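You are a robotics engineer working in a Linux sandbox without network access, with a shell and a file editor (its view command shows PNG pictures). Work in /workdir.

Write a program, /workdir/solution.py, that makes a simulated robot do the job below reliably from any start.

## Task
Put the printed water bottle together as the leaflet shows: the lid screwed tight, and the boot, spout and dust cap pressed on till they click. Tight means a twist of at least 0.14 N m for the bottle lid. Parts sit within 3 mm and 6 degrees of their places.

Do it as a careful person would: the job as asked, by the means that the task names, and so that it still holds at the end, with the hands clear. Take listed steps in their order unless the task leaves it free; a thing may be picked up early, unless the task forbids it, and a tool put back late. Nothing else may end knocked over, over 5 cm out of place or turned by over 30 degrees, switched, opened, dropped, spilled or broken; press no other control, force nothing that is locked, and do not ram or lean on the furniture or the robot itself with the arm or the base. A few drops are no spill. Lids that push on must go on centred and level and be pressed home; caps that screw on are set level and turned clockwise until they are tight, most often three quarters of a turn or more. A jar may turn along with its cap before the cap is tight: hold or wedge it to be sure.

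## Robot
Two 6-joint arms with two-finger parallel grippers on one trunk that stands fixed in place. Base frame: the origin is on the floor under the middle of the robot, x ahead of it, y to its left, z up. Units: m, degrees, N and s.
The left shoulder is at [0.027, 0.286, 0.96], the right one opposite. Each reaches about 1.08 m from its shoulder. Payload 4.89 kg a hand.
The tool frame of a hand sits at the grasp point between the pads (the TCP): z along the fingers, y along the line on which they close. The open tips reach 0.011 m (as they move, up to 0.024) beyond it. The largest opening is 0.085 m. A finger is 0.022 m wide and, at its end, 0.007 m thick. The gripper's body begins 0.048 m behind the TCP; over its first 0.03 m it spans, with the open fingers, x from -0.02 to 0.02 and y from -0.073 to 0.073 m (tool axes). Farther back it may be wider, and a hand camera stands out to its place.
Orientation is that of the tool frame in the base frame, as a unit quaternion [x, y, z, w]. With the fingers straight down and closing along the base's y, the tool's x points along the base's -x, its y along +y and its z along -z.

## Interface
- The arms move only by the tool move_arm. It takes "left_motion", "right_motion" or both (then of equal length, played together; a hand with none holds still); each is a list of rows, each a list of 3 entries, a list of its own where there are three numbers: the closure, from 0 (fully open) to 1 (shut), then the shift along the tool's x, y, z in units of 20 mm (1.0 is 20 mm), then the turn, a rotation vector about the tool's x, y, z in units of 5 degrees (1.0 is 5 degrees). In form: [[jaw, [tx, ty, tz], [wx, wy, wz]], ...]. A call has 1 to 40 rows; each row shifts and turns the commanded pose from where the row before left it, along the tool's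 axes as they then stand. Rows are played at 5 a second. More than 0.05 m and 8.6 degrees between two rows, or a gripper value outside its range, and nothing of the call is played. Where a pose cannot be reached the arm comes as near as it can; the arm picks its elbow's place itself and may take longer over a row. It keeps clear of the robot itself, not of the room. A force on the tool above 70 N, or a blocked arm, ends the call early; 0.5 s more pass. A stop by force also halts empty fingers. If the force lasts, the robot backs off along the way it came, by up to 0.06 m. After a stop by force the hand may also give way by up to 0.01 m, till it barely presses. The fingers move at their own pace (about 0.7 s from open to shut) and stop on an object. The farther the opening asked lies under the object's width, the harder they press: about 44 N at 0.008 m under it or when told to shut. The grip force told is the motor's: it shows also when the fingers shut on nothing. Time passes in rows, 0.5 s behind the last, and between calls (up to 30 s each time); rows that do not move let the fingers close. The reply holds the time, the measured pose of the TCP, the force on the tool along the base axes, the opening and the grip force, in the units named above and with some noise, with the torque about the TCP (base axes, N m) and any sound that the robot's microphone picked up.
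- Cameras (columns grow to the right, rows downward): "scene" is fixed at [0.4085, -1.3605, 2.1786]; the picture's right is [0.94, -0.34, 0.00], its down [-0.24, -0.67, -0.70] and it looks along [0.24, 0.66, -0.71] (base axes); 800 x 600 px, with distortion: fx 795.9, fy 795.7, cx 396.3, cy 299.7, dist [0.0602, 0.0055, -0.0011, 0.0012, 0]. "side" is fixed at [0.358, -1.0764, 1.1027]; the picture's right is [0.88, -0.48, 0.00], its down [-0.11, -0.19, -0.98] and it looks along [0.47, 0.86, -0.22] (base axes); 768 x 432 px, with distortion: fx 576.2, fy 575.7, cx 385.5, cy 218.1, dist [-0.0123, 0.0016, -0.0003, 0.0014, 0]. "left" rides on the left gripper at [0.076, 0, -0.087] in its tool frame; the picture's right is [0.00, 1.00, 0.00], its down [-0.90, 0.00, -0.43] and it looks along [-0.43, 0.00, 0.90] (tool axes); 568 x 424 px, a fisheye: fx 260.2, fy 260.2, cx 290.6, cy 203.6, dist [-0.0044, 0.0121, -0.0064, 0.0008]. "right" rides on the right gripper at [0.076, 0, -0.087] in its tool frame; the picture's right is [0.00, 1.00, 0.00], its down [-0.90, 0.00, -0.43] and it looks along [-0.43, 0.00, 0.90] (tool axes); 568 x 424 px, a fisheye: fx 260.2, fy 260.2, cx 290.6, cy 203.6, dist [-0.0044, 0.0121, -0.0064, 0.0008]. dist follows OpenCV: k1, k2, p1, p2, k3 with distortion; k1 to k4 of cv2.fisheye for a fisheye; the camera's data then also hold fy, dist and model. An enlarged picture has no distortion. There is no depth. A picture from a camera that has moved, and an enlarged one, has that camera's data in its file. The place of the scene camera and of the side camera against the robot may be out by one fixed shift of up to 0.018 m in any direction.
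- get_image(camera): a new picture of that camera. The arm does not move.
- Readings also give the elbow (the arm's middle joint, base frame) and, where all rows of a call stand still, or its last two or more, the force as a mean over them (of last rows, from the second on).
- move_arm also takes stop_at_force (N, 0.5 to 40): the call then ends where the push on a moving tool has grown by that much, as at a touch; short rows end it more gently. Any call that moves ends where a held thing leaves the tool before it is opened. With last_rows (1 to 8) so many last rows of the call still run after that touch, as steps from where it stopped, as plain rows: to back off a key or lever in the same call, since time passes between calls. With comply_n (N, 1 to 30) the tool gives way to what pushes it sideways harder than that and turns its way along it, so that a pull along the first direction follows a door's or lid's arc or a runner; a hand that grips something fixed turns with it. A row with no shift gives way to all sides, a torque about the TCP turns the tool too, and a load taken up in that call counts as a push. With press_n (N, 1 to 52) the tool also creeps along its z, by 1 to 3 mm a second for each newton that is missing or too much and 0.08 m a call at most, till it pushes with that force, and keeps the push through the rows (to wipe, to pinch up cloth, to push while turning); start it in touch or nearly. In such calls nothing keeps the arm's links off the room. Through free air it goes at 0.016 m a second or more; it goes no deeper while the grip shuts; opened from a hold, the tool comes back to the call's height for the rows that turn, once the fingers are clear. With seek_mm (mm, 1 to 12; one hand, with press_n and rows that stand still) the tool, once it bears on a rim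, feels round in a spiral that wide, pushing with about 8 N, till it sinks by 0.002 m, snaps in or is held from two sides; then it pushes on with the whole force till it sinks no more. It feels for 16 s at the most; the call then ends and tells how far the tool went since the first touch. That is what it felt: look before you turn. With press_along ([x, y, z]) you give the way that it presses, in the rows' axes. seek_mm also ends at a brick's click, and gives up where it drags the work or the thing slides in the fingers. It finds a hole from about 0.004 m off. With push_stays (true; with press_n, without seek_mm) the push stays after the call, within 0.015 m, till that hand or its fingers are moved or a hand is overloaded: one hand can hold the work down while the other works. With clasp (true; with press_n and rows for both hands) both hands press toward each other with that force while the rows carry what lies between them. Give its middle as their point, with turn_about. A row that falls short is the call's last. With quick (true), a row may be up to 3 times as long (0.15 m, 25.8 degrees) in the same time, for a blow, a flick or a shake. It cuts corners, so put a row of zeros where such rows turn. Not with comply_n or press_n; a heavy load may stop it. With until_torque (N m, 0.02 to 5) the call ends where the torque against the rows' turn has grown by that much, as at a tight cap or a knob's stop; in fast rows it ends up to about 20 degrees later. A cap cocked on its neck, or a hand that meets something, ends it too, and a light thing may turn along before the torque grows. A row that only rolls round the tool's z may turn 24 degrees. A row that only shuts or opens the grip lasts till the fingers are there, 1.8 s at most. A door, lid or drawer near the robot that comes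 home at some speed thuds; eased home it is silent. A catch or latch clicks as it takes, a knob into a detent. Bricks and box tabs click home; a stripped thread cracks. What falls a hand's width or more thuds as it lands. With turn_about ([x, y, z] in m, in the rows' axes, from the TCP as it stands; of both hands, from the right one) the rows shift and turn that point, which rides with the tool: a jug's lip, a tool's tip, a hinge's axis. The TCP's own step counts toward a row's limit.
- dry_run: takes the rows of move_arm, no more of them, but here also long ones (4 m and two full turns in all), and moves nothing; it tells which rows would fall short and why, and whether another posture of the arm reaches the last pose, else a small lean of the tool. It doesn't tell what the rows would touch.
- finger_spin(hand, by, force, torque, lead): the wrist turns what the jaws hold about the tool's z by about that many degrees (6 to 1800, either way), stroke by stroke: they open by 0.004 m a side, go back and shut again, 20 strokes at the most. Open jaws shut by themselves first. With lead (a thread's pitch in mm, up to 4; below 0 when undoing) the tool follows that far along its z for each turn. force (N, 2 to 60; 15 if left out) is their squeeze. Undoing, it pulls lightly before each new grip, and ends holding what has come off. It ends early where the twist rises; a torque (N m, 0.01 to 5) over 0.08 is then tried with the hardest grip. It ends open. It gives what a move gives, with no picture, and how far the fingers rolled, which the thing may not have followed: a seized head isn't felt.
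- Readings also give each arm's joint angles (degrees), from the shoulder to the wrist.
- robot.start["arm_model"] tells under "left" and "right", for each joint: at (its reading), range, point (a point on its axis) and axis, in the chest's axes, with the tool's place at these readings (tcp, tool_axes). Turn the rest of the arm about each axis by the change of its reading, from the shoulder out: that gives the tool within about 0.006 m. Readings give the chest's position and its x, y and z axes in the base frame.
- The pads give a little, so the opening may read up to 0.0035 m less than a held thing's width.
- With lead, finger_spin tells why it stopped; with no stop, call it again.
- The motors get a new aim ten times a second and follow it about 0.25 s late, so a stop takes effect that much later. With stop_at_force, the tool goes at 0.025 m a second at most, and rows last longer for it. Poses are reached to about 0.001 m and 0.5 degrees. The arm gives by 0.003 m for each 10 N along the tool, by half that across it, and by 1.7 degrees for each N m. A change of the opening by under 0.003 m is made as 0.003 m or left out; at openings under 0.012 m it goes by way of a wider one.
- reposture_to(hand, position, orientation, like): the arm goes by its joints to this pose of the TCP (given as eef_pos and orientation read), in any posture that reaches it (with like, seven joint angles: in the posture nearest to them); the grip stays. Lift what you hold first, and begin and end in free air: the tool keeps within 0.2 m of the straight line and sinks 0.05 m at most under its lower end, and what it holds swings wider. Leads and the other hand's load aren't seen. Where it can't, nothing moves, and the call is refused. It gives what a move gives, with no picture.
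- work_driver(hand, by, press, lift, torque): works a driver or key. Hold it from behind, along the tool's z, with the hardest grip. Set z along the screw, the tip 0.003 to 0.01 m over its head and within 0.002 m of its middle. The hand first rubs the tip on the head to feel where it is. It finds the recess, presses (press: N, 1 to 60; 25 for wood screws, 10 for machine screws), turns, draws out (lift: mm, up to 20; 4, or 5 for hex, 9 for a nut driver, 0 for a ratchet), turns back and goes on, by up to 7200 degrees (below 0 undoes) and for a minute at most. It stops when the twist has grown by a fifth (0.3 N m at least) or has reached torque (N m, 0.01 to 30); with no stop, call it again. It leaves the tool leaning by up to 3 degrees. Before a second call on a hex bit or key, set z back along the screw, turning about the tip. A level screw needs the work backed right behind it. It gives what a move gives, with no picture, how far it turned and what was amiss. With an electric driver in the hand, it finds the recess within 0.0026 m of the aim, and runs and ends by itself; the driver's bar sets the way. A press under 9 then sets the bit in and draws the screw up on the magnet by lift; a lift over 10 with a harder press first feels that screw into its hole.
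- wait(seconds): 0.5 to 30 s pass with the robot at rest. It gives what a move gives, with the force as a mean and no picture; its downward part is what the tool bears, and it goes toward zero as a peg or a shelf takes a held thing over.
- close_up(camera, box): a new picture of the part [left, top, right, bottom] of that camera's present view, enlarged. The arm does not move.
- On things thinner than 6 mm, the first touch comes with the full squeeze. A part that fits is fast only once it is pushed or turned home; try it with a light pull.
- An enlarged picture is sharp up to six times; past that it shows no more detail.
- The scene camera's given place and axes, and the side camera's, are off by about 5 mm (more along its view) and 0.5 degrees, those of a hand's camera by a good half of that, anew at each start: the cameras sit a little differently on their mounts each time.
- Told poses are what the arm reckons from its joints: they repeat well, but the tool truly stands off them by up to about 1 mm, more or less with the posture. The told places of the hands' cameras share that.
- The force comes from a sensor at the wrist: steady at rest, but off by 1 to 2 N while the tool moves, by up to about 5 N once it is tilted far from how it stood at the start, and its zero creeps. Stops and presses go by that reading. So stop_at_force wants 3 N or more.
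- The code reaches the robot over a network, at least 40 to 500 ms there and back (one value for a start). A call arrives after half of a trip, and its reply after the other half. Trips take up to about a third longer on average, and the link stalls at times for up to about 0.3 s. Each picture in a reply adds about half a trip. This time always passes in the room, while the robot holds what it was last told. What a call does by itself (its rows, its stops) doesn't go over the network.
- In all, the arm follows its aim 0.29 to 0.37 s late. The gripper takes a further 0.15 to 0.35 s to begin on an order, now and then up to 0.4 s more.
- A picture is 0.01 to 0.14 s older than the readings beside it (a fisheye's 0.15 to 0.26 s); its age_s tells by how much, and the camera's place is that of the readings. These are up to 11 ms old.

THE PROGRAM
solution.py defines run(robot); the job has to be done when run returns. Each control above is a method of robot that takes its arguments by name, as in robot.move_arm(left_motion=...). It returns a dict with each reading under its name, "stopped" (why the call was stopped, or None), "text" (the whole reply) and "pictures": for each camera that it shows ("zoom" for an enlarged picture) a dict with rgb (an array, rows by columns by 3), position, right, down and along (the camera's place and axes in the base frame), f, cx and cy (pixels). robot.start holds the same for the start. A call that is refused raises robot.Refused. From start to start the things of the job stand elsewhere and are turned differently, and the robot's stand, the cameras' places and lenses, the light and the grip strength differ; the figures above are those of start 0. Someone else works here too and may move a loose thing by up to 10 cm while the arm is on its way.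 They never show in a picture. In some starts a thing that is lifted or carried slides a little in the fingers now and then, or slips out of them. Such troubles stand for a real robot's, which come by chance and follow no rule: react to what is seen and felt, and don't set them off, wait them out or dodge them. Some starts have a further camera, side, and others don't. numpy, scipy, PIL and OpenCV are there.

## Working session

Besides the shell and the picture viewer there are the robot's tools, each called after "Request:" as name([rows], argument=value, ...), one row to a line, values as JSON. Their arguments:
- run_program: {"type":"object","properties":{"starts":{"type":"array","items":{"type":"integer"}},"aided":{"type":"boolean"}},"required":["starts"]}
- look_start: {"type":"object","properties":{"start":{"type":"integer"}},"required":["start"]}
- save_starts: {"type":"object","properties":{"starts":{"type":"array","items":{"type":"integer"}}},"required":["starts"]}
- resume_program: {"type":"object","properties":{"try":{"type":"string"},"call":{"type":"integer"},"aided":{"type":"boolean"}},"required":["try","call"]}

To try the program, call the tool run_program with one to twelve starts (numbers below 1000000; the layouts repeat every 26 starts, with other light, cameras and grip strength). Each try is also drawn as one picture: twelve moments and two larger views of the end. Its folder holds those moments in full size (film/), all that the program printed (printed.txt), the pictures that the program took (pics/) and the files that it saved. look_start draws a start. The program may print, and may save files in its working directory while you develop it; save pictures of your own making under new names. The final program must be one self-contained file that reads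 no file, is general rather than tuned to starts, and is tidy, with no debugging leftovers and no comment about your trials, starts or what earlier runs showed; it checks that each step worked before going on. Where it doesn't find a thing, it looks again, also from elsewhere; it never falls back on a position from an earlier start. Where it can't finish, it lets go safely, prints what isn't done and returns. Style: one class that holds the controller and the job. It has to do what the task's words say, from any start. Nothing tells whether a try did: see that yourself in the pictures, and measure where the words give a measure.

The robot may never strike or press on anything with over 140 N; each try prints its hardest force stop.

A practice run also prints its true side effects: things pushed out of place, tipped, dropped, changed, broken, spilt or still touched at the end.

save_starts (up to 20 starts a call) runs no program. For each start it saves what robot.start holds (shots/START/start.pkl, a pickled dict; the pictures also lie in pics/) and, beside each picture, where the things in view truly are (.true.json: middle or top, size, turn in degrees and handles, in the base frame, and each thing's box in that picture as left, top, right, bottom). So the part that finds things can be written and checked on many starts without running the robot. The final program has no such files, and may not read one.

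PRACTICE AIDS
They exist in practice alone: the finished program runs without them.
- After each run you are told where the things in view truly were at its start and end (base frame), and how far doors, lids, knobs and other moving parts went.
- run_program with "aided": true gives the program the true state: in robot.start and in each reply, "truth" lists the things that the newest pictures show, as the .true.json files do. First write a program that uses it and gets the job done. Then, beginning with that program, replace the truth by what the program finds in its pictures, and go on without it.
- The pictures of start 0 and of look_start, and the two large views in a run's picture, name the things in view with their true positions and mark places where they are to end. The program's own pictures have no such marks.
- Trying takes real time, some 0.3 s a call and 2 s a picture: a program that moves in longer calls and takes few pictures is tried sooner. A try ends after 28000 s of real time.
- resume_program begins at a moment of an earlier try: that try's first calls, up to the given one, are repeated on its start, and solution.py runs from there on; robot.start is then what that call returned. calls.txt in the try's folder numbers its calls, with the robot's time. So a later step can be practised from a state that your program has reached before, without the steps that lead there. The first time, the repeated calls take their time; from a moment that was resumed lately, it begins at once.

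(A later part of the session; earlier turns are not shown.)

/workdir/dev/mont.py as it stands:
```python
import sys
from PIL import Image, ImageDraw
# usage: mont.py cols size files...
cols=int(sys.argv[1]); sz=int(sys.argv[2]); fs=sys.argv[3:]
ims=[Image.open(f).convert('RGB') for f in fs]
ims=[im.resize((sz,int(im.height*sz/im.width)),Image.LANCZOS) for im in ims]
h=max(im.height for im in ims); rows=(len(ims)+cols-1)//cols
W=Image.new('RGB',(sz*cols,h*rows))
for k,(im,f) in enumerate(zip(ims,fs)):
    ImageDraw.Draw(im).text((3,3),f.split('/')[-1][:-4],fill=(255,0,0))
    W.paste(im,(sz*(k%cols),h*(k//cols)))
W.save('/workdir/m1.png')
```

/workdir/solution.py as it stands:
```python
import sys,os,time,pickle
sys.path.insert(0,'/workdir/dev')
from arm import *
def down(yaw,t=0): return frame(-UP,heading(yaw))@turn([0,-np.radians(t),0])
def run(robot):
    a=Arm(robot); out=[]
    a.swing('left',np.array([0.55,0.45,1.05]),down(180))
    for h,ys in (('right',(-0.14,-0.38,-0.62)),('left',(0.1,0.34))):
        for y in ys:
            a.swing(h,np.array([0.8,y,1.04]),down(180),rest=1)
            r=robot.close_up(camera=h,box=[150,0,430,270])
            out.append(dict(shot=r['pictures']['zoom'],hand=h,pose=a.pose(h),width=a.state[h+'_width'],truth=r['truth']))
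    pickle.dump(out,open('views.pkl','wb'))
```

Request:
run_program(starts=[1,2,3,6,8,9,11,33,36,38], aided=true)

```text
start 1: the program ran to its end; ended at 15 s after 11 calls; force stops 0; side effects: none; picture: runs/014_start1/film.png
truly, at the start (base frame, m): bottle boot middle [0.877, -0.174, 0.75], turned 30.0 degrees; carry loop middle [0.883, 0.053, 0.76], turned -91.0 degrees; sealing ring middle [0.888, 0.243, 0.758], turned -91.0 degrees; drinking straw middle [0.878, -0.426, 0.815], turned -90.0 degrees; printed bottle middle [0.845, 0.159, 0.776], turned -139.0 degrees; bottle lid middle [0.912, -0.329, 0.76], turned 34.0 degrees; drinking spout middle [0.93, -0.472, 0.76], turned -157.0 degrees; dust cap middle [0.85, -0.542, 0.769], turned -151.0 degrees; lid parts board middle [0.878, -0.45, 0.764], turned -90.0 degrees
truly, at the end (base frame, m): bottle boot middle [0.877, -0.174, 0.75], turned 30.0 degrees; carry loop middle [0.883, 0.053, 0.76], turned -91.0 degrees; sealing ring middle [0.888, 0.243, 0.758], turned -91.0 degrees; drinking straw middle [0.878, -0.426, 0.815], turned -90.0 degrees; printed bottle middle [0.845, 0.159, 0.776], turned -139.0 degrees; bottle lid middle [0.912, -0.329, 0.76], turned 34.0 degrees; drinking spout middle [0.93, -0.472, 0.76], turned -157.0 degrees; dust cap middle [0.85, -0.542, 0.769], turned -151.0 degrees; small yellow t-shirt middle [0.747, 0.458, 0.775], its own corners (two of the hem, then the upper outer ends) [[0.669, 0.451, 0.745], [0.741, 0.461, 0.745], [0.797, 0.357, 0.745], [0.693, 0.533, 0.745]], the middle of its top edge [0.832, 0.433, 0.749], 21% lying open; shirt tote middle [0.852, 0.445, 0.77], turned -90.0 degrees; small green t-shirt middle [0.956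, 0.452, 0.776], its own corners (two of the hem, then the upper outer ends) [[0.938, 0.444, 0.765], [0.959, 0.438, 0.745], [0.975, 0.512, 0.745], [0.98, 0.348, 0.752]], the middle of its top edge [1.018, 0.448, 0.745], 20% lying open; lid parts board middle [0.878, -0.45, 0.764], turned -90.0 degrees; bottle parts board middle [0.885, 0.141, 0.748], turned -91.0 degrees

start 2: the program ran to its end; ended at 16 s after 11 calls; force stops 0; side effects: none; picture: runs/014_start2/film.png
truly, at the start (base frame, m): bottle boot middle [0.881, 0.012, 0.75], turned -23.0 degrees; carry loop middle [0.854, 0.223, 0.76], turned -82.0 degrees; sealing ring middle [0.828, 0.411, 0.758], turned -82.0 degrees; drinking straw middle [0.878, -0.276, 0.815], turned -90.0 degrees; printed bottle middle [0.84, 0.324, 0.81], turned -82.0 degrees; bottle lid middle [0.906, -0.161, 0.759], turned -36.0 degrees; drinking spout middle [0.856, -0.42, 0.763], turned 13.0 degrees; dust cap middle [0.919, -0.428, 0.767], turned 19.0 degrees; bottle parts board middle [0.842, 0.31, 0.748], turned -82.0 degrees; small yellow t-shirt middle [0.747, 0.608, 0.775], its own corners (two of the hem, then the upper outer ends) [[0.669, 0.601, 0.745], [0.741, 0.611, 0.745], [0.798, 0.507, 0.745], [0.693, 0.683, 0.745]], the middle of its top edge [0.832, 0.583, 0.749], 21% lying open; shirt tote middle [0.852, 0.595, 0.77], turned -90.0 degrees
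truly, at the end (base frame, m): bottle boot middle [0.881, 0.012, 0.75], turned -23.0 degrees; carry loop middle [0.854, 0.223, 0.76], turned -82.0 degrees; sealing ring middle [0.828, 0.411, 0.758], turned -82.0 degrees; drinking straw middle [0.878, -0.276, 0.815], turned -90.0 degrees; printed bottle middle [0.84, 0.324, 0.81], turned -82.0 degrees; bottle lid middle [0.906, -0.161, 0.759], turned -36.0 degrees; drinking spout middle [0.856, -0.42, 0.763], turned 13.0 degrees; dust cap middle [0.919, -0.428, 0.767], turned 19.0 degrees; bottle parts board middle [0.842, 0.31, 0.748], turned -82.0 degrees; small yellow t-shirt middle [0.747, 0.608, 0.775], its own corners (two of the hem, then the upper outer ends) [[0.669, 0.601, 0.745], [0.741, 0.611, 0.745], [0.798, 0.507, 0.745], [0.693, 0.683, 0.745]], the middle of its top edge [0.832, 0.583, 0.749], 21% lying open; shirt tote middle [0.852, 0.595, 0.77], turned -90.0 degrees; small green t-shirt middle [0.956, 0.602, 0.776], its own corners (two of the hem, then the upper outer ends) [[0.939, 0.594, 0.765], [0.959, 0.588, 0.745], [0.975, 0.662, 0.745], [0.98, 0.498, 0.752]], the middle of its top edge [1.019, 0.598, 0.745], 20% lying open; lid parts board middle [0.878, -0.3, 0.764], turned -90.0 degrees

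start 3: the program ran to its end; ended at 16 s after 11 calls; force stops 0; side effects: none; picture: runs/014_start3/film.png
truly, at the start (base frame, m): bottle boot middle [0.866, -0.005, 0.75], turned 32.0 degrees; carry loop middle [0.887, 0.219, 0.76], turned -91.0 degrees; sealing ring middle [0.892, 0.409, 0.758], turned -91.0 degrees; drinking straw middle [0.863, -0.273, 0.815], turned -87.0 degrees; printed bottle middle [0.856, 0.333, 0.776], turned 19.0 degrees; bottle lid middle [0.897, -0.194, 0.761], turned 142.0 degrees; drinking spout middle [0.88, -0.32, 0.763], turned -47.0 degrees; dust cap middle [0.904, -0.395, 0.769], turned 48.0 degrees; small yellow t-shirt middle [0.747, 0.608, 0.775], its own corners (two of the hem, then the upper outer ends) [[0.669, 0.601, 0.745], [0.741, 0.611, 0.745], [0.798, 0.507, 0.745], [0.693, 0.683, 0.745]], the middle of its top edge [0.832, 0.583, 0.749], 21% lying open; bottle parts board middle [0.889, 0.307, 0.748], turned -91.0 degrees
truly, at the end (base frame, m): bottle boot middle [0.866, -0.005, 0.75], turned 32.0 degrees; carry loop middle [0.887, 0.219, 0.76], turned -91.0 degrees; sealing ring middle [0.892, 0.409, 0.758], turned -91.0 degrees; drinking straw middle [0.863, -0.273, 0.815], turned -87.0 degrees; printed bottle middle [0.856, 0.333, 0.776], turned 19.0 degrees; bottle lid middle [0.897, -0.194, 0.761], turned 142.0 degrees; drinking spout middle [0.88, -0.32, 0.763], turned -47.0 degrees; dust cap middle [0.904, -0.395, 0.769], turned 48.0 degrees; bottle parts board middle [0.889, 0.307, 0.748], turned -91.0 degrees; small yellow t-shirt middle [0.747, 0.608, 0.775], its own corners (two of the hem, then the upper outer ends) [[0.669, 0.601, 0.745], [0.741, 0.611, 0.745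], [0.798, 0.507, 0.745], [0.693, 0.683, 0.745]], the middle of its top edge [0.832, 0.583, 0.749], 21% lying open; shirt tote middle [0.852, 0.595, 0.77], turned -90.0 degrees; small green t-shirt middle [0.956, 0.602, 0.776], its own corners (two of the hem, then the upper outer ends) [[0.939, 0.594, 0.765], [0.959, 0.588, 0.745], [0.975, 0.662, 0.745], [0.98, 0.498, 0.752]], the middle of its top edge [1.019, 0.598, 0.745], 20% lying open; lid parts board middle [0.864, -0.297, 0.764], turned -87.0 degrees

start 6: the program ran to its end; ended at 23 s after 11 calls; force stops 0; side effects: none; picture: runs/014_start6/film.png
truly, at the start (base frame, m): bottle boot middle [0.894, -0.177, 0.75], turned 1.0 degrees; carry loop middle [0.866, 0.008, 0.76], turned -87.0 degrees; sealing ring middle [0.858, 0.197, 0.758], turned -87.0 degrees; drinking straw middle [0.875, -0.481, 0.815], turned -91.0 degrees; printed bottle middle [0.899, 0.1, 0.777], turned 3.0 degrees; bottle lid middle [0.88, -0.361, 0.76], turned -133.0 degrees; drinking spout middle [0.927, -0.553, 0.759], turned 100.0 degrees; dust cap middle [0.843, -0.632, 0.768], turned -54.0 degrees; bottle parts board middle [0.862, 0.096, 0.748], turned -87.0 degrees; small yellow t-shirt middle [0.746, 0.408, 0.775], its own corners (two of the hem, then the upper outer ends) [[0.669, 0.401, 0.745], [0.741, 0.411, 0.745], [0.797, 0.307, 0.745], [0.692, 0.483, 0.745]], the middle of its top edge [0.831, 0.384, 0.749], 21% lying open; shirt tote middle [0.852, 0.395, 0.77], turned -90.0 degrees; lid parts board middle [0.874, -0.505, 0.764], turned -91.0 degrees
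truly, at the end (base frame, m): bottle boot middle [0.894, -0.177, 0.75], turned 1.0 degrees; carry loop middle [0.866, 0.008, 0.76], turned -87.0 degrees; sealing ring middle [0.858, 0.197, 0.758], turned -87.0 degrees; drinking straw middle [0.875, -0.481, 0.815], turned -91.0 degrees; printed bottle middle [0.899, 0.1, 0.777], turned 3.0 degrees; bottle lid middle [0.88, -0.361, 0.76], turned -133.0 degrees; drinking spout middle [0.927, -0.553, 0.759], turned 100.0 degrees; dust cap middle [0.843, -0.632, 0.768], turned -54.0 degrees; small yellow t-shirt middle [0.746, 0.408, 0.775], its own corners (two of the hem, then the upper outer ends) [[0.669, 0.401, 0.745], [0.741, 0.411, 0.745], [0.797, 0.307, 0.745], [0.692, 0.483, 0.745]], the middle of its top edge [0.831, 0.384, 0.749], 21% lying open; shirt tote middle [0.852, 0.395, 0.77], turned -90.0 degrees; small green t-shirt middle [0.956, 0.403, 0.776], its own corners (two of the hem, then the upper outer ends) [[0.938, 0.394, 0.765], [0.959, 0.388, 0.745], [0.975, 0.463, 0.745], [0.98, 0.298, 0.752]], the middle of its top edge [1.018, 0.399, 0.745], 20% lying open; lid parts board middle [0.874, -0.505, 0.764], turned -91.0 degrees; bottle parts board middle [0.862, 0.096, 0.748], turned -87.0 degrees

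start 8: the program ran to its end; ended at 18 s after 11 calls; force stops 0; side effects: none; picture: runs/014_start8/film.png
truly, at the start (base frame, m): bottle boot middle [0.859, -0.02, 0.75], turned 10.0 degrees; carry loop middle [0.892, 0.225, 0.76], turned -80.0 degrees; sealing ring middle [0.86, 0.412, 0.758], turned -80.0 degrees; drinking straw middle [0.878, -0.267, 0.815], turned -90.0 degrees; printed bottle middle [0.911, 0.334, 0.776], turned 2.0 degrees; bottle lid middle [0.878, -0.19, 0.761], turned -90.0 degrees; drinking spout middle [0.933, -0.36, 0.759], turned -163.0 degrees; dust cap middle [0.829, -0.394, 0.768], turned 112.0 degrees; lid parts board middle [0.878, -0.291, 0.764], turned -90.0 degrees
truly, at the end (base frame, m): bottle boot middle [0.859, -0.02, 0.75], turned 10.0 degrees; carry loop middle [0.892, 0.225, 0.76], turned -80.0 degrees; sealing ring middle [0.86, 0.412, 0.758], turned -80.0 degrees; drinking straw middle [0.878, -0.267, 0.815], turned -90.0 degrees; printed bottle middle [0.911, 0.334, 0.776], turned 2.0 degrees; bottle lid middle [0.878, -0.19, 0.761], turned -90.0 degrees; drinking spout middle [0.933, -0.36, 0.759], turned -163.0 degrees; dust cap middle [0.829, -0.394, 0.768], turned 112.0 degrees; bottle parts board middle [0.877, 0.312, 0.748], turned -80.0 degrees; small yellow t-shirt middle [0.747, 0.608, 0.775], its own corners (two of the hem, then the upper outer ends) [[0.669, 0.601, 0.745], [0.741, 0.611, 0.745], [0.798, 0.507, 0.745], [0.693, 0.683, 0.745]], the middle of its top edge [0.832, 0.583, 0.749], 21% lying open; shirt tote middle [0.852, 0.595, 0.77], turned -90.0 degrees; small green t-shirt middle [0.956, 0.602, 0.776], its own corners (two of the hem, then the upper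 outer ends) [[0.939, 0.594, 0.765], [0.959, 0.588, 0.745], [0.975, 0.662, 0.745], [0.98, 0.498, 0.752]], the middle of its top edge [1.019, 0.598, 0.745], 20% lying open; lid parts board middle [0.878, -0.291, 0.764], turned -90.0 degrees

start 9: the program ran to its end; ended at 15 s after 11 calls; force stops 0; side effects: none; picture: runs/014_start9/film.png
truly, at the start (base frame, m): bottle boot middle [0.878, -0.035, 0.75], turned 16.0 degrees; carry loop middle [0.876, 0.158, 0.76], turned -92.0 degrees; sealing ring middle [0.884, 0.348, 0.758], turned -92.0 degrees; drinking straw middle [0.878, -0.326, 0.815], turned -90.0 degrees; printed bottle middle [0.841, 0.259, 0.776], turned -152.0 degrees; bottle lid middle [0.906, -0.223, 0.76], turned -172.0 degrees; drinking spout middle [0.88, -0.515, 0.752], turned 42.0 degrees; dust cap middle [0.823, -0.288, 0.767], turned 179.0 degrees; lid parts board middle [0.878, -0.35, 0.764], turned -90.0 degrees; small yellow t-shirt middle [0.747, 0.558, 0.775], its own corners (two of the hem, then the upper outer ends) [[0.669, 0.551, 0.745], [0.741, 0.561, 0.745], [0.798, 0.457, 0.745], [0.693, 0.633, 0.745]], the middle of its top edge [0.832, 0.533, 0.749], 21% lying open; bottle parts board middle [0.88, 0.246, 0.748], turned -92.0 degrees
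truly, at the end (base frame, m): bottle boot middle [0.878, -0.035, 0.75], turned 16.0 degrees; carry loop middle [0.876, 0.158, 0.76], turned -92.0 degrees; sealing ring middle [0.884, 0.348, 0.758], turned -92.0 degrees; drinking straw middle [0.878, -0.326, 0.815], turned -90.0 degrees; printed bottle middle [0.841, 0.259, 0.776], turned -152.0 degrees; bottle lid middle [0.906, -0.223, 0.76], turned -172.0 degrees; drinking spout middle [0.88, -0.515, 0.752], turned 42.0 degrees; dust cap middle [0.823, -0.288, 0.767], turned 179.0 degrees; bottle parts board middle [0.88, 0.246, 0.748], turned -92.0 degrees; small yellow t-shirt middle [0.747, 0.558, 0.775], its own corners (two of the hem, then the upper outer ends) [[0.669, 0.551, 0.745], [0.741, 0.561, 0.745], [0.798, 0.457, 0.745], [0.693, 0.633, 0.745]], the middle of its top edge [0.832, 0.533, 0.749], 21% lying open; shirt tote middle [0.852, 0.545, 0.77], turned -90.0 degrees; small green t-shirt middle [0.956, 0.552, 0.776], its own corners (two of the hem, then the upper outer ends) [[0.938, 0.544, 0.765], [0.959, 0.538, 0.745], [0.975, 0.612, 0.745], [0.98, 0.448, 0.752]], the middle of its top edge [1.019, 0.548, 0.745], 20% lying open; lid parts board middle [0.878, -0.35, 0.764], turned -90.0 degrees

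start 11: the program ran to its end; ended at 18 s after 11 calls; force stops 0; side effects: none; picture: runs/014_start11/film.png
truly, at the start (base frame, m): bottle boot middle [0.868, 0.006, 0.75], turned -5.0 degrees; carry loop middle [0.885, 0.219, 0.76], turned -78.0 degrees; sealing ring middle [0.846, 0.405, 0.758], turned -78.0 degrees; drinking straw middle [0.893, -0.277, 0.815], turned -91.0 degrees; printed bottle middle [0.843, 0.313, 0.776], turned -139.0 degrees; bottle lid middle [0.842, -0.174, 0.758], turned -138.0 degrees; drinking spout middle [0.877, -0.373, 0.763], turned 82.0 degrees; dust cap middle [0.887, -0.447, 0.767], turned 131.0 degrees; small yellow t-shirt middle [0.747, 0.608, 0.775], its own corners (two of the hem, then the upper outer ends) [[0.669, 0.601, 0.745], [0.741, 0.611, 0.745], [0.798, 0.507, 0.745], [0.693, 0.683, 0.745]], the middle of its top edge [0.832, 0.583, 0.749], 21% lying open; bottle parts board middle [0.867, 0.305, 0.748], turned -78.0 degrees; shirt tote middle [0.852, 0.595, 0.77], turned -90.0 degrees; lid parts board middle [0.893, -0.301, 0.764], turned -91.0 degrees; small green t-shirt middle [0.956, 0.602, 0.776], its own corners (two of the hem, then the upper outer ends) [[0.939, 0.594, 0.765], [0.959, 0.588, 0.745], [0.975, 0.662, 0.745], [0.98, 0.498, 0.752]], the middle of its top edge [1.019, 0.598, 0.745], 20% lying open
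truly, at the end (base frame, m): bottle boot middle [0.868, 0.006, 0.75], turned -5.0 degrees; carry loop middle [0.885, 0.219, 0.76], turned -78.0 degrees; sealing ring middle [0.846, 0.405, 0.758], turned -78.0 degrees; drinking straw middle [0.893, -0.277, 0.815], turned -91.0 degrees; printed bottle middle [0.843, 0.313, 0.776], turned -139.0 degrees; bottle lid middle [0.842, -0.174, 0.758], turned -138.0 degrees; drinking spout middle [0.877, -0.373, 0.763], turned 82.0 degrees; dust cap middle [0.887, -0.447, 0.767], turned 131.0 degrees; bottle parts board middle [0.867, 0.305, 0.748], turned -78.0 degrees; small yellow t-shirt middle [0.747, 0.608, 0.775], its own corners (two of the hem, then the upper outer ends) [[0.669, 0.601, 0.745], [0.741, 0.611, 0.745], [0.798, 0.507, 0.745], [0.693, 0.683, 0.745]], the middle of its top edge [0.832, 0.583, 0.749], 21% lying open; shirt tote middle [0.852, 0.595, 0.77], turned -90.0 degrees; small green t-shirt middle [0.956, 0.602, 0.776], its own corners (two of the hem, then the upper outer ends) [[0.939, 0.594, 0.765], [0.959, 0.588, 0.745], [0.975, 0.662, 0.745], [0.98, 0.498, 0.752]], the middle of its top edge [1.019, 0.598, 0.745], 20% lying open; lid parts board middle [0.893, -0.301, 0.764], turned -91.0 degrees

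start 33: the program ran to its end; ended at 17 s after 11 calls; force stops 0; side effects: none; picture: runs/014_start33/film.png
truly, at the start (base frame, m): bottle boot middle [0.873, -0.143, 0.75], turned -11.0 degrees; carry loop middle [0.887, 0.069, 0.76], turned -86.0 degrees; sealing ring middle [0.873, 0.258, 0.758], turned -86.0 degrees; drinking straw middle [0.876, -0.447, 0.815], turned -94.0 degrees; printed bottle middle [0.879, 0.171, 0.81], turned -86.0 degrees; bottle lid middle [0.831, -0.346, 0.759], turned 65.0 degrees; drinking spout middle [0.899, -0.399, 0.763], turned -59.0 degrees; dust cap middle [0.833, -0.509, 0.769], turned 50.0 degrees; bottle parts board middle [0.88, 0.157, 0.748], turned -86.0 degrees; small yellow t-shirt middle [0.747, 0.458, 0.775], its own corners (two of the hem, then the upper outer ends) [[0.669, 0.451, 0.745], [0.741, 0.461, 0.745], [0.797, 0.357, 0.745], [0.693, 0.533, 0.745]], the middle of its top edge [0.832, 0.433, 0.749], 21% lying open
truly, at the end (base frame, m): bottle boot middle [0.873, -0.143, 0.75], turned -11.0 degrees; carry loop middle [0.887, 0.069, 0.76], turned -86.0 degrees; sealing ring middle [0.873, 0.258, 0.758], turned -86.0 degrees; drinking straw middle [0.876, -0.447, 0.815], turned -94.0 degrees; printed bottle middle [0.879, 0.171, 0.81], turned -86.0 degrees; bottle lid middle [0.831, -0.346, 0.759], turned 65.0 degrees; drinking spout middle [0.899, -0.399, 0.763], turned -59.0 degrees; dust cap middle [0.833, -0.509, 0.769], turned 50.0 degrees; small yellow t-shirt middle [0.747, 0.458, 0.775], its own corners (two of the hem, then the upper outer ends) [[0.669, 0.451, 0.745], [0.741, 0.461, 0.745], [0.797, 0.357, 0.745], [0.693, 0.533, 0.745]], the middle of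 its top edge [0.832, 0.433, 0.749], 21% lying open; shirt tote middle [0.852, 0.445, 0.77], turned -90.0 degrees; small green t-shirt middle [0.956, 0.452, 0.776], its own corners (two of the hem, then the upper outer ends) [[0.938, 0.444, 0.765], [0.959, 0.438, 0.745], [0.975, 0.512, 0.745], [0.98, 0.348, 0.752]], the middle of its top edge [1.018, 0.448, 0.745], 20% lying open; lid parts board middle [0.874, -0.471, 0.764], turned -94.0 degrees; bottle parts board middle [0.88, 0.157, 0.748], turned -86.0 degrees

start 36: the program ran to its end; ended at 20 s after 11 calls; force stops 0; side effects: none; picture: runs/014_start36/film.png
truly, at the start (base frame, m): bottle boot middle [0.901, -0.104, 0.75], turned 31.0 degrees; carry loop middle [0.84, 0.106, 0.76], turned -90.0 degrees; sealing ring middle [0.841, 0.296, 0.758], turned -90.0 degrees; drinking straw middle [0.864, -0.375, 0.815], turned -93.0 degrees; printed bottle middle [0.791, 0.214, 0.774], turned -90.0 degrees; bottle lid middle [0.864, -0.277, 0.761], turned -140.0 degrees; drinking spout middle [0.93, -0.452, 0.755], turned -69.0 degrees; dust cap middle [0.832, -0.53, 0.768], turned 58.0 degrees; bottle parts board middle [0.84, 0.194, 0.748], turned -90.0 degrees; small yellow t-shirt middle [0.747, 0.508, 0.775], its own corners (two of the hem, then the upper outer ends) [[0.669, 0.501, 0.745], [0.741, 0.511, 0.745], [0.798, 0.407, 0.745], [0.693, 0.583, 0.745]], the middle of its top edge [0.832, 0.483, 0.749], 21% lying open
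truly, at the end (base frame, m): bottle boot middle [0.901, -0.104, 0.75], turned 31.0 degrees; carry loop middle [0.84, 0.106, 0.76], turned -90.0 degrees; sealing ring middle [0.841, 0.296, 0.758], turned -90.0 degrees; drinking straw middle [0.864, -0.375, 0.815], turned -93.0 degrees; printed bottle middle [0.791, 0.214, 0.774], turned -90.0 degrees; bottle lid middle [0.864, -0.277, 0.761], turned -140.0 degrees; drinking spout middle [0.93, -0.452, 0.755], turned -69.0 degrees; dust cap middle [0.832, -0.53, 0.768], turned 58.0 degrees; small yellow t-shirt middle [0.747, 0.508, 0.775], its own corners (two of the hem, then the upper outer ends) [[0.669, 0.501, 0.745], [0.741, 0.511, 0.745], [0.798, 0.407, 0.745], [0.693, 0.583, 0.745]], the middle of its top edge [0.832, 0.483, 0.749], 21% lying open; shirt tote middle [0.852, 0.495, 0.77], turned -90.0 degrees; bottle parts board middle [0.84, 0.194, 0.748], turned -90.0 degrees; small green t-shirt middle [0.956, 0.502, 0.776], its own corners (two of the hem, then the upper outer ends) [[0.938, 0.494, 0.765], [0.959, 0.488, 0.745], [0.975, 0.562, 0.745], [0.98, 0.398, 0.752]], the middle of its top edge [1.018, 0.498, 0.745], 20% lying open; lid parts board middle [0.863, -0.399, 0.764], turned -93.0 degrees

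start 38: the program ran to its end; ended at 15 s after 11 calls; force stops 0; side effects: none; picture: runs/014_start38/film.png
truly, at the start (base frame, m): bottle boot middle [0.908, -0.046, 0.75], turned 8.0 degrees; carry loop middle [0.881, 0.18, 0.76], turned -91.0 degrees; sealing ring middle [0.885, 0.37, 0.758], turned -91.0 degrees; drinking straw middle [0.878, -0.311, 0.815], turned -91.0 degrees; printed bottle middle [0.911, 0.266, 0.776], turned 3.0 degrees; bottle lid middle [0.907, -0.221, 0.761], turned 30.0 degrees; drinking spout middle [0.93, -0.348, 0.76], turned -9.0 degrees; dust cap middle [0.867, -0.404, 0.769], turned -165.0 degrees; lid parts board middle [0.878, -0.335, 0.764], turned -91.0 degrees; bottle parts board middle [0.882, 0.268, 0.748], turned -91.0 degrees
truly, at the end (base frame, m): bottle boot middle [0.908, -0.046, 0.75], turned 8.0 degrees; carry loop middle [0.881, 0.18, 0.76], turned -91.0 degrees; sealing ring middle [0.885, 0.37, 0.758], turned -91.0 degrees; drinking straw middle [0.878, -0.311, 0.815], turned -91.0 degrees; printed bottle middle [0.911, 0.266, 0.776], turned 3.0 degrees; bottle lid middle [0.907, -0.221, 0.761], turned 30.0 degrees; drinking spout middle [0.93, -0.348, 0.76], turned -9.0 degrees; dust cap middle [0.867, -0.404, 0.769], turned -165.0 degrees; bottle parts board middle [0.882, 0.268, 0.748], turned -91.0 degrees; small yellow t-shirt middle [0.747, 0.558, 0.775], its own corners (two of the hem, then the upper outer ends) [[0.669, 0.551, 0.745], [0.741, 0.561, 0.745], [0.798, 0.457, 0.745], [0.693, 0.633, 0.745]], the middle of its top edge [0.832, 0.533, 0.749], 21% lying open; shirt tote middle [0.852, 0.545, 0.77], turned -90.0 degrees; small green t-shirt middle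 [0.956, 0.552, 0.776], its own corners (two of the hem, then the upper outer ends) [[0.938, 0.544, 0.765], [0.959, 0.538, 0.745], [0.975, 0.612, 0.745], [0.98, 0.448, 0.752]], the middle of its top edge [1.019, 0.548, 0.745], 20% lying open; lid parts board middle [0.878, -0.335, 0.764], turned -91.0 degrees
```

```bash
cd /workdir; python3 dev/mont.py 5 380 runs/014_start{1,6,9,33}/pics/0*zoom.png; cat runs/014_start1/pics/*3_zoom.json
```

```text
{"position": [0.7234, -0.1395, 1.126], "right": [-0.0003, 1.0, 0.0007], "down": [0.9026, 0.0001, 0.4304], "along": [0.4304, 0.0007, -0.9026], "f": 360.1, "cx": 285.4, "cy": 438.3, "age_s": 0.185}{"position": [0.7232, 0.3394, 1.1271], "right": [0.0005, 1.0, 0.0007], "down": [0.9022, -0.0007, 0.4312], "along": [0.4312, 0.0004, -0.9022], "f": 360.1, "cx": 285.4, "cy": 438.3, "age_s": 0.209}
```

View /workdir/m1.png

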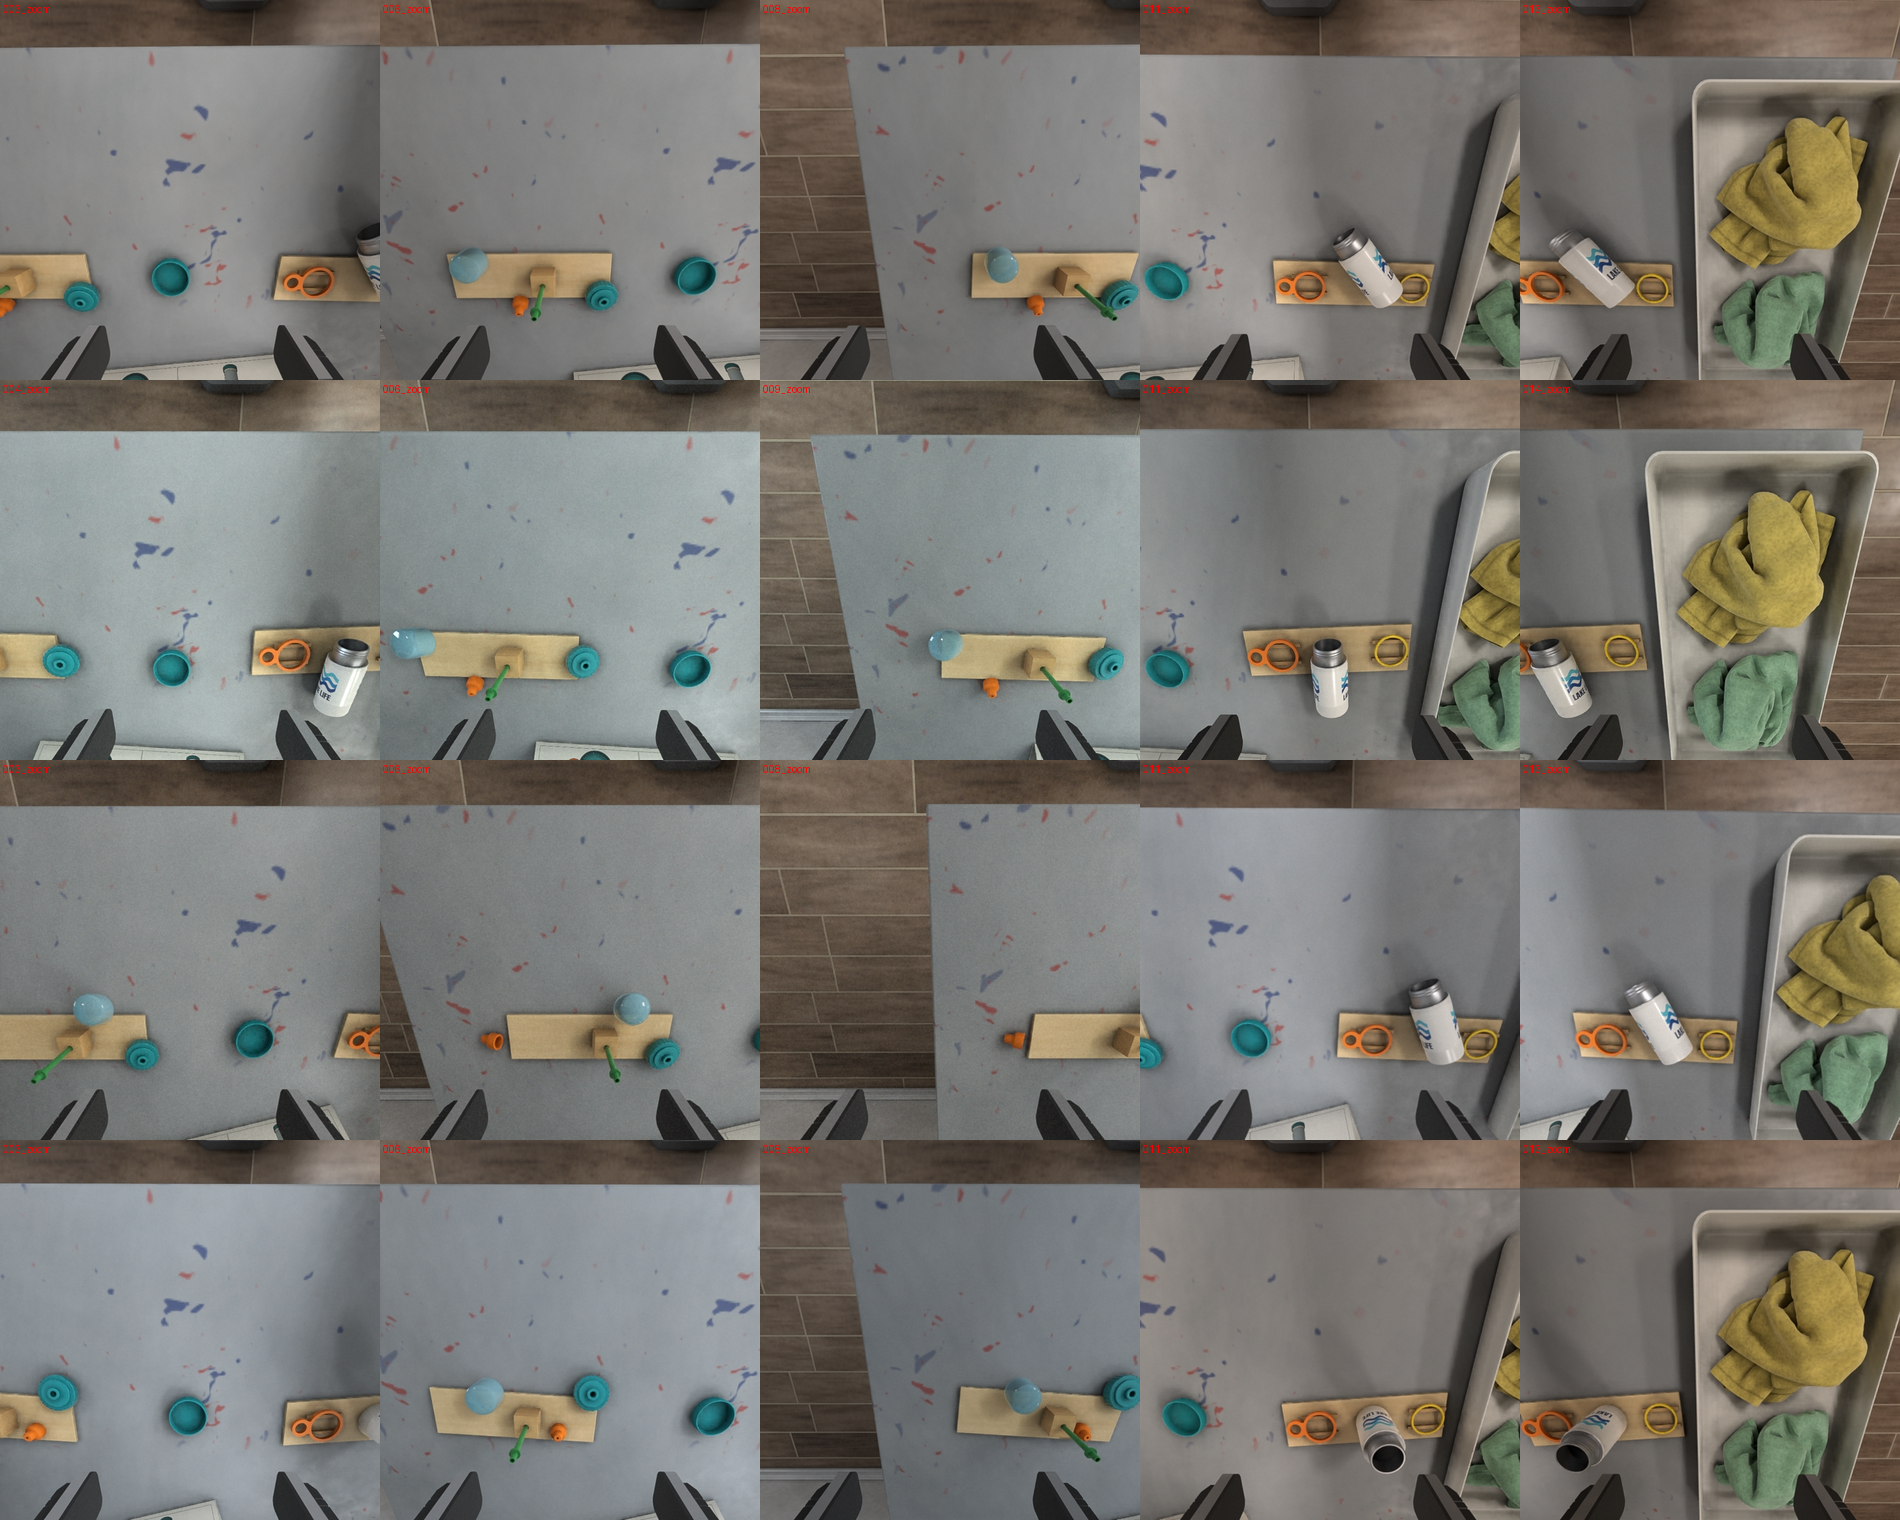

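```bash
cd /workdir; ls; wc -l dev/*.py solution.py
```

```text
dev
m1.png
pics
runs
shots
solution.py
start0
summ.py
tmp
  121 dev/arm.py
   31 dev/cal.py
   71 dev/core.py
  105 dev/fitv.py
   46 dev/mini.py
   12 dev/mont.py
   33 dev/t_cal.py
   15 dev/t_ik.py
   61 dev/t_prof.py
   13 dev/t_rect.py
   13 solution.py
  521 total
```

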